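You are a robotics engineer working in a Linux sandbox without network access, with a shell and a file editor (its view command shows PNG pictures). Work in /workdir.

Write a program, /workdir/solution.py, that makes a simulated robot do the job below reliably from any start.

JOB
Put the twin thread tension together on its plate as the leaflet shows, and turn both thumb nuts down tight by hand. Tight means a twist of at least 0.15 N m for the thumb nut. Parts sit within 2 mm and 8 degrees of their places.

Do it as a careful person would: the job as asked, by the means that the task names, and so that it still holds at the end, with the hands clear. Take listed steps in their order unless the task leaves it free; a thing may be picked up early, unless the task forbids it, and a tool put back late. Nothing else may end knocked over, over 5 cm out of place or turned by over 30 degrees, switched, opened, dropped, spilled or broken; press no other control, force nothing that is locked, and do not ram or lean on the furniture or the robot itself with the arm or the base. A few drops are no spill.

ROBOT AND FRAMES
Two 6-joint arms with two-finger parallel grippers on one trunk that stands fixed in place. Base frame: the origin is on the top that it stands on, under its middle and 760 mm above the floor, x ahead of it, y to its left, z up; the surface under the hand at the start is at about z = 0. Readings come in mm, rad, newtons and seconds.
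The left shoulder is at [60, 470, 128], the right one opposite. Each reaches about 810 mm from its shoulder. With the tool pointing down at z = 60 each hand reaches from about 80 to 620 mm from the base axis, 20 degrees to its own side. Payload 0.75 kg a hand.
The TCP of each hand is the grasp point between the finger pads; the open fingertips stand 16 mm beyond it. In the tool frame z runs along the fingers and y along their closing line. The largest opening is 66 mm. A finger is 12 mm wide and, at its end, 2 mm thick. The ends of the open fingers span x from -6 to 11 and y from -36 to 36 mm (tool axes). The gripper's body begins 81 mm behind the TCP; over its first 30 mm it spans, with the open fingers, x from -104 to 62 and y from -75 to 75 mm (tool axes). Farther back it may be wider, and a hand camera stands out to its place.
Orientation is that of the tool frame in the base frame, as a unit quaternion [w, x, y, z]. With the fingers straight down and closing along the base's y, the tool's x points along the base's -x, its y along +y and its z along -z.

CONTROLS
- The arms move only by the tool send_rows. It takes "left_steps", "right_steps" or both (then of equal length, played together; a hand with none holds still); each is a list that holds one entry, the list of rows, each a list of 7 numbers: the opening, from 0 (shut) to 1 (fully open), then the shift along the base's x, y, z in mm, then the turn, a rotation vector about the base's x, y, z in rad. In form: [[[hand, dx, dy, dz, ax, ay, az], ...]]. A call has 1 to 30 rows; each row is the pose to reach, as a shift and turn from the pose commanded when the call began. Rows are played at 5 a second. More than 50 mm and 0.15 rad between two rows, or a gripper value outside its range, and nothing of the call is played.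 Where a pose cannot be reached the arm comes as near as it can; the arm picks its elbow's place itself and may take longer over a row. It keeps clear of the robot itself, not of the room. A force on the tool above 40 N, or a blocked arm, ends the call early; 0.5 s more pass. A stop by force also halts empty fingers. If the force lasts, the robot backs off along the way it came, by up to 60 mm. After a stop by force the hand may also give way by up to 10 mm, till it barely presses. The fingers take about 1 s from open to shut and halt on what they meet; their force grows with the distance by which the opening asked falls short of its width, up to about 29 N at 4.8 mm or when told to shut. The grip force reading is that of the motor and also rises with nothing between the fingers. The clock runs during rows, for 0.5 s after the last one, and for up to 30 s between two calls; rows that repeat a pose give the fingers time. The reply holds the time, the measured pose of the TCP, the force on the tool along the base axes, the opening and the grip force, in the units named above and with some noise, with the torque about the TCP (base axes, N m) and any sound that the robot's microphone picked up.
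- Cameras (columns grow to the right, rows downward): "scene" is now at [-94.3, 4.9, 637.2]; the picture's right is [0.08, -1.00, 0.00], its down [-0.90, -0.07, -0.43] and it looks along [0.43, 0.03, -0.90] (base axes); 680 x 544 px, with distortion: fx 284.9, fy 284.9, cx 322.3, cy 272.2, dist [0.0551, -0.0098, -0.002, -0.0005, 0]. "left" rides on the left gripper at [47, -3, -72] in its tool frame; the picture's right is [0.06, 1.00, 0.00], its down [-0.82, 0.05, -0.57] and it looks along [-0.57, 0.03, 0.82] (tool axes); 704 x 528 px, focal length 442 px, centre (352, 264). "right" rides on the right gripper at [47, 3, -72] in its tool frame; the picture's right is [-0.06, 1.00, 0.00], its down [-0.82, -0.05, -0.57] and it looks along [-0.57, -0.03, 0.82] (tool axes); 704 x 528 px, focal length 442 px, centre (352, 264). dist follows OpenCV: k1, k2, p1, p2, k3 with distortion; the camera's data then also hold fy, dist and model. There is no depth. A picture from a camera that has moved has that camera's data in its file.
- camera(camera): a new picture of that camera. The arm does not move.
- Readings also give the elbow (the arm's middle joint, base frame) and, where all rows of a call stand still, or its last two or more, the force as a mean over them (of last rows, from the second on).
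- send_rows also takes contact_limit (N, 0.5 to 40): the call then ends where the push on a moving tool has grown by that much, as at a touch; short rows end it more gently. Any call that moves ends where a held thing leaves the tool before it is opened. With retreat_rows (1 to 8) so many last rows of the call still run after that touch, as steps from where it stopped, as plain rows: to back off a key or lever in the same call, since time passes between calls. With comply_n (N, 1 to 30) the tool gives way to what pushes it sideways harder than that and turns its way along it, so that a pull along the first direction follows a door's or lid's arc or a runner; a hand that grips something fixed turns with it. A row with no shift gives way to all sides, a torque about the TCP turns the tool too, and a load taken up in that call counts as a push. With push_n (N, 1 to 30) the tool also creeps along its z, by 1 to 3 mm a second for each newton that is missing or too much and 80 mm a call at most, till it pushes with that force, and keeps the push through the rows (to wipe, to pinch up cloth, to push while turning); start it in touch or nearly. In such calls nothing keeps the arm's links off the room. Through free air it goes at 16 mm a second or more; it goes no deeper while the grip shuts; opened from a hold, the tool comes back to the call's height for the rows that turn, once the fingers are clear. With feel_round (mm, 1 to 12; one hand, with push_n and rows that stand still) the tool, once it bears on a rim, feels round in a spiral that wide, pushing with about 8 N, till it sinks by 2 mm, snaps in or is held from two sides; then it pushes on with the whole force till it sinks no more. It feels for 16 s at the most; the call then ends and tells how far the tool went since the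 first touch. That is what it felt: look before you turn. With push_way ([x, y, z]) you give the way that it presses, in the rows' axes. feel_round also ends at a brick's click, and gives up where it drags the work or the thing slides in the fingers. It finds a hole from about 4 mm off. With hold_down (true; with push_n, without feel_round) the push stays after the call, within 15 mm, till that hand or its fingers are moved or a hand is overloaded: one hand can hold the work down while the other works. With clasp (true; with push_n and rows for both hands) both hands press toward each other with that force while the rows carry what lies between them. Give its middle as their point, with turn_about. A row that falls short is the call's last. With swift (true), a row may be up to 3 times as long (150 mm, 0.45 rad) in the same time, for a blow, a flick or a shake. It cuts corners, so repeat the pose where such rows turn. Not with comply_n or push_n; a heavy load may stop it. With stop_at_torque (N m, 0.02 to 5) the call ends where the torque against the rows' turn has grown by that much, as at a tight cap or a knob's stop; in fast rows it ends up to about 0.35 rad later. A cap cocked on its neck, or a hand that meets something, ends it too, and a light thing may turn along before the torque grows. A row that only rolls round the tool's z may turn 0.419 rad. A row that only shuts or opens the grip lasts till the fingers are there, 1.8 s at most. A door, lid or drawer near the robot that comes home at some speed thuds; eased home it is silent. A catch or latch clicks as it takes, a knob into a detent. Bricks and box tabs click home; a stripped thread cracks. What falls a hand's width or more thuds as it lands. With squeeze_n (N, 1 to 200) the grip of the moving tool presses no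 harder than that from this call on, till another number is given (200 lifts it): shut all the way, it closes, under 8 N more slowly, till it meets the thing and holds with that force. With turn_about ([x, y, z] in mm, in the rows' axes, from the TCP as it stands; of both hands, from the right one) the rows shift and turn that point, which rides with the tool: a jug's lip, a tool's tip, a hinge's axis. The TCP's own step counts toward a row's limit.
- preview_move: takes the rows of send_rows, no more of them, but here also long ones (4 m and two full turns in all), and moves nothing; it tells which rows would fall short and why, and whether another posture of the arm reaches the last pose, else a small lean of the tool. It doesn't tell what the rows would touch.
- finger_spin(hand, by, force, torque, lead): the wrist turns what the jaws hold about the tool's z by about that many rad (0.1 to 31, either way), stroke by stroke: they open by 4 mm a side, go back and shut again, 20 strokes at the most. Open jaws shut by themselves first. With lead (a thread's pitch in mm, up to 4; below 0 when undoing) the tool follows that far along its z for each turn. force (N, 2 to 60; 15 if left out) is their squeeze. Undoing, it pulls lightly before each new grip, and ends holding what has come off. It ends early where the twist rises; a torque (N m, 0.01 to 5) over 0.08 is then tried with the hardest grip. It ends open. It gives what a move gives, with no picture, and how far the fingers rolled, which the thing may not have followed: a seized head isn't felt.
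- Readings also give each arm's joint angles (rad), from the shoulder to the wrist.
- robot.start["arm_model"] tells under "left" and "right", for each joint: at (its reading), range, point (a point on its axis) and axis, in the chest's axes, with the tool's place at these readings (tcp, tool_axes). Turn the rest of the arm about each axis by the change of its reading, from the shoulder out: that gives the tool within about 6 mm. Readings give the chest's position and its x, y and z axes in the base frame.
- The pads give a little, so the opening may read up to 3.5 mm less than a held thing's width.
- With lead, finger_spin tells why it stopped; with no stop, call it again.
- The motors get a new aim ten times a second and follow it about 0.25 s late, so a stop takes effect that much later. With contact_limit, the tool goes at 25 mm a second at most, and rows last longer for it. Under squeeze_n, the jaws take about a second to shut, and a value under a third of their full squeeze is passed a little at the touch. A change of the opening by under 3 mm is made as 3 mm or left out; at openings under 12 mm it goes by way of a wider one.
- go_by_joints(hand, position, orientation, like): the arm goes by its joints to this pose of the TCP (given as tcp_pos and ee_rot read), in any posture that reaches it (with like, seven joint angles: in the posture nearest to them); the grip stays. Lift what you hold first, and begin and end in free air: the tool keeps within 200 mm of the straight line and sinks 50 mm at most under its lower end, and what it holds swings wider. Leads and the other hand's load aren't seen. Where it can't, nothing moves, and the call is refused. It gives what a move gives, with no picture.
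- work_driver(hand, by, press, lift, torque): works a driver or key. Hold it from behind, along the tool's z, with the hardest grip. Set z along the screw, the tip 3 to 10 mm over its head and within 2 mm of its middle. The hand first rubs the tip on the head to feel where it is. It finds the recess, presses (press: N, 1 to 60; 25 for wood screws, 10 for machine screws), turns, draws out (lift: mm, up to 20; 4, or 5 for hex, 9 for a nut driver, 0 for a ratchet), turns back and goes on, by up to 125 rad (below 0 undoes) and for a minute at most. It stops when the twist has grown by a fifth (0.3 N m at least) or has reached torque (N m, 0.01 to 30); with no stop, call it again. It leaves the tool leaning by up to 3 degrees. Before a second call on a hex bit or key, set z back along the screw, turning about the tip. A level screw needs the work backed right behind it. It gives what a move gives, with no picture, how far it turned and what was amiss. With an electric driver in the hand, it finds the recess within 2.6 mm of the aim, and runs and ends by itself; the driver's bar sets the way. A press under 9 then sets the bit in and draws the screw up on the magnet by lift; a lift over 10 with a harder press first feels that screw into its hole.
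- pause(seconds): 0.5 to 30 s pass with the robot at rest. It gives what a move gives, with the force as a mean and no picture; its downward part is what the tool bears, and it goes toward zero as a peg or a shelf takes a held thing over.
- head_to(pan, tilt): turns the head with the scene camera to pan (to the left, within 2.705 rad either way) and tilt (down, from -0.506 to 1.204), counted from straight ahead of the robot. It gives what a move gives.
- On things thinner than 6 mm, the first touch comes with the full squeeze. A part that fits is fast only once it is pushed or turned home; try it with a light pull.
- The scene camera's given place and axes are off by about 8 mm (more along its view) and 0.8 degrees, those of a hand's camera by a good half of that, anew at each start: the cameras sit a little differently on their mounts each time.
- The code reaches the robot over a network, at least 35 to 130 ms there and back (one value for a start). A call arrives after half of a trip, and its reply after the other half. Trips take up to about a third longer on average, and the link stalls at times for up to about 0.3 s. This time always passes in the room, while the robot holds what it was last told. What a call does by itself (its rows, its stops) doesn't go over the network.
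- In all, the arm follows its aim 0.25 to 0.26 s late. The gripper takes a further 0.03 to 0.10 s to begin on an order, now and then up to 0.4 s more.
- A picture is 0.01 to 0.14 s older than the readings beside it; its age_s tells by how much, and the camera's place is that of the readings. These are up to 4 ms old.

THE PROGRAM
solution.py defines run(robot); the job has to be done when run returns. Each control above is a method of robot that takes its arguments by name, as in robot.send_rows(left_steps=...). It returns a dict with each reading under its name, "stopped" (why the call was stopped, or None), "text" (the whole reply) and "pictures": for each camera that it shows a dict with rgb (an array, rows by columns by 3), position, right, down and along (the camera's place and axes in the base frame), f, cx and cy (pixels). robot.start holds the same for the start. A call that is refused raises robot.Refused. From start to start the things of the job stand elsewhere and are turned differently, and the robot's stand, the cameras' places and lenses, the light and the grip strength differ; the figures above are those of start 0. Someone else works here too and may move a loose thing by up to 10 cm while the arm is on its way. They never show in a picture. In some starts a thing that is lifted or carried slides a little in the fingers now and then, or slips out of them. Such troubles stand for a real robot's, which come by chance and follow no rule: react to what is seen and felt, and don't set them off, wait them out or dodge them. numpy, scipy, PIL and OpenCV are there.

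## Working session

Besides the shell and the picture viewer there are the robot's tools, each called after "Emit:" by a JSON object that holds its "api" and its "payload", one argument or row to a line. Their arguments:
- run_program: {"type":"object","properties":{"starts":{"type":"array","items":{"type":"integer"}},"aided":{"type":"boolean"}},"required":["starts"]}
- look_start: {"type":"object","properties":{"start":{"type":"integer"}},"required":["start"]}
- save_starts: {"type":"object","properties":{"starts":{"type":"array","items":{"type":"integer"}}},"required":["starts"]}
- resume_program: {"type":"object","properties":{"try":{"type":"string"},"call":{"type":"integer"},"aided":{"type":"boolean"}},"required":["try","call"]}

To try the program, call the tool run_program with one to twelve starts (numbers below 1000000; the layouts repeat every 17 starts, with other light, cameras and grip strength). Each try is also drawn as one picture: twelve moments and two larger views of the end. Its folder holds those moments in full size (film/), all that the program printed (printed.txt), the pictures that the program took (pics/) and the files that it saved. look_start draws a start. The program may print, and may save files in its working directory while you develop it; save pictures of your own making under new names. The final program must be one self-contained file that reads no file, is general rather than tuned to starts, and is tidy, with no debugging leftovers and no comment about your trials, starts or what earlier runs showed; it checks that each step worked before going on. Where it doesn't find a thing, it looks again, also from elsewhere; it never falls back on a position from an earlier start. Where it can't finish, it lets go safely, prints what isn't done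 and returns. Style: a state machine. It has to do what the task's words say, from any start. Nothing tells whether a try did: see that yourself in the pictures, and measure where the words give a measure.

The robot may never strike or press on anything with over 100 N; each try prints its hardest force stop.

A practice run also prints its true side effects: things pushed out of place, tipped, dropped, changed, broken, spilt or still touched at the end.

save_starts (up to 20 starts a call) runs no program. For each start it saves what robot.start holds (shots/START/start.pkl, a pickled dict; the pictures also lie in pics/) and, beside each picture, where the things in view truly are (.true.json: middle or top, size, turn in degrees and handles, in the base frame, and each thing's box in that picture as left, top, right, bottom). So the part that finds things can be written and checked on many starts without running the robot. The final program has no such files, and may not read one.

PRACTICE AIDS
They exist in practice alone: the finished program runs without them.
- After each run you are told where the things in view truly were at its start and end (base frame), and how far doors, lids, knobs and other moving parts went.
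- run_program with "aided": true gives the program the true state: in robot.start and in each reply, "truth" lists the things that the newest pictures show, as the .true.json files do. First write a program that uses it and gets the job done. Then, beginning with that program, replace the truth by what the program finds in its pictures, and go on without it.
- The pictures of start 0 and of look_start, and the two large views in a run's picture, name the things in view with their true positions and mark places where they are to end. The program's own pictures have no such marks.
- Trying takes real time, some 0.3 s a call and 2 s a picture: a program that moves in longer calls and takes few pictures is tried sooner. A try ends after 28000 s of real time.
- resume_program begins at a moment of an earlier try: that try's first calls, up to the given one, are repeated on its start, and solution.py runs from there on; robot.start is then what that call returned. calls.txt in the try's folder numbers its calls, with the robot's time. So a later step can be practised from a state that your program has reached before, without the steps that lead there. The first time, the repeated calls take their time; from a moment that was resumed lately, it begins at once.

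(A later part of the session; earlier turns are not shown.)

View /tmp/a.png

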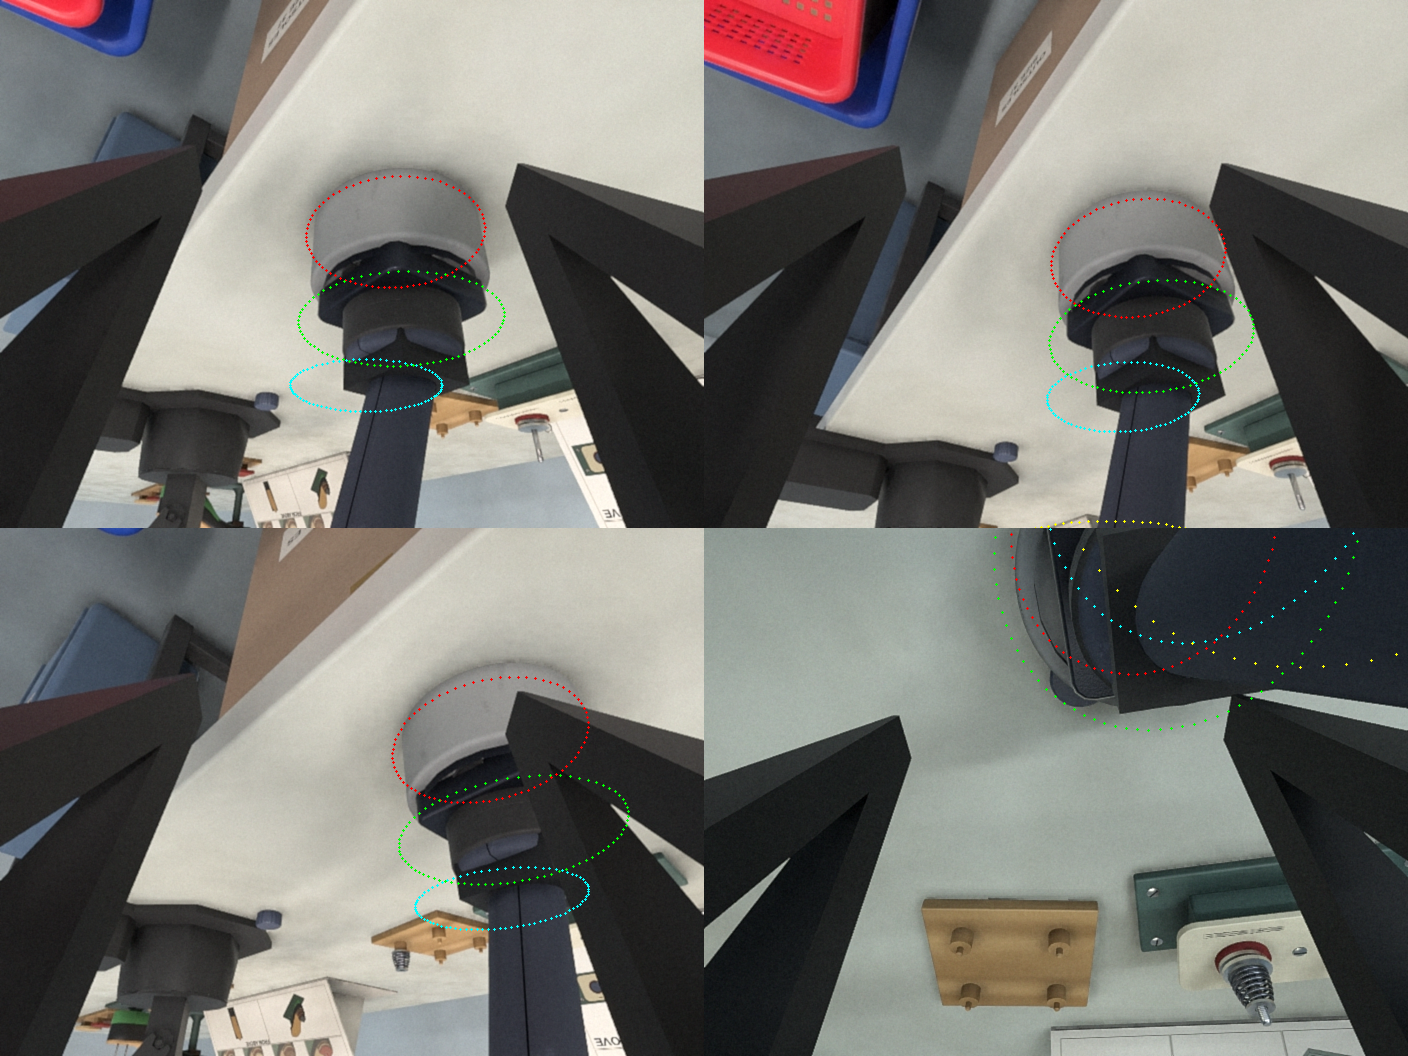

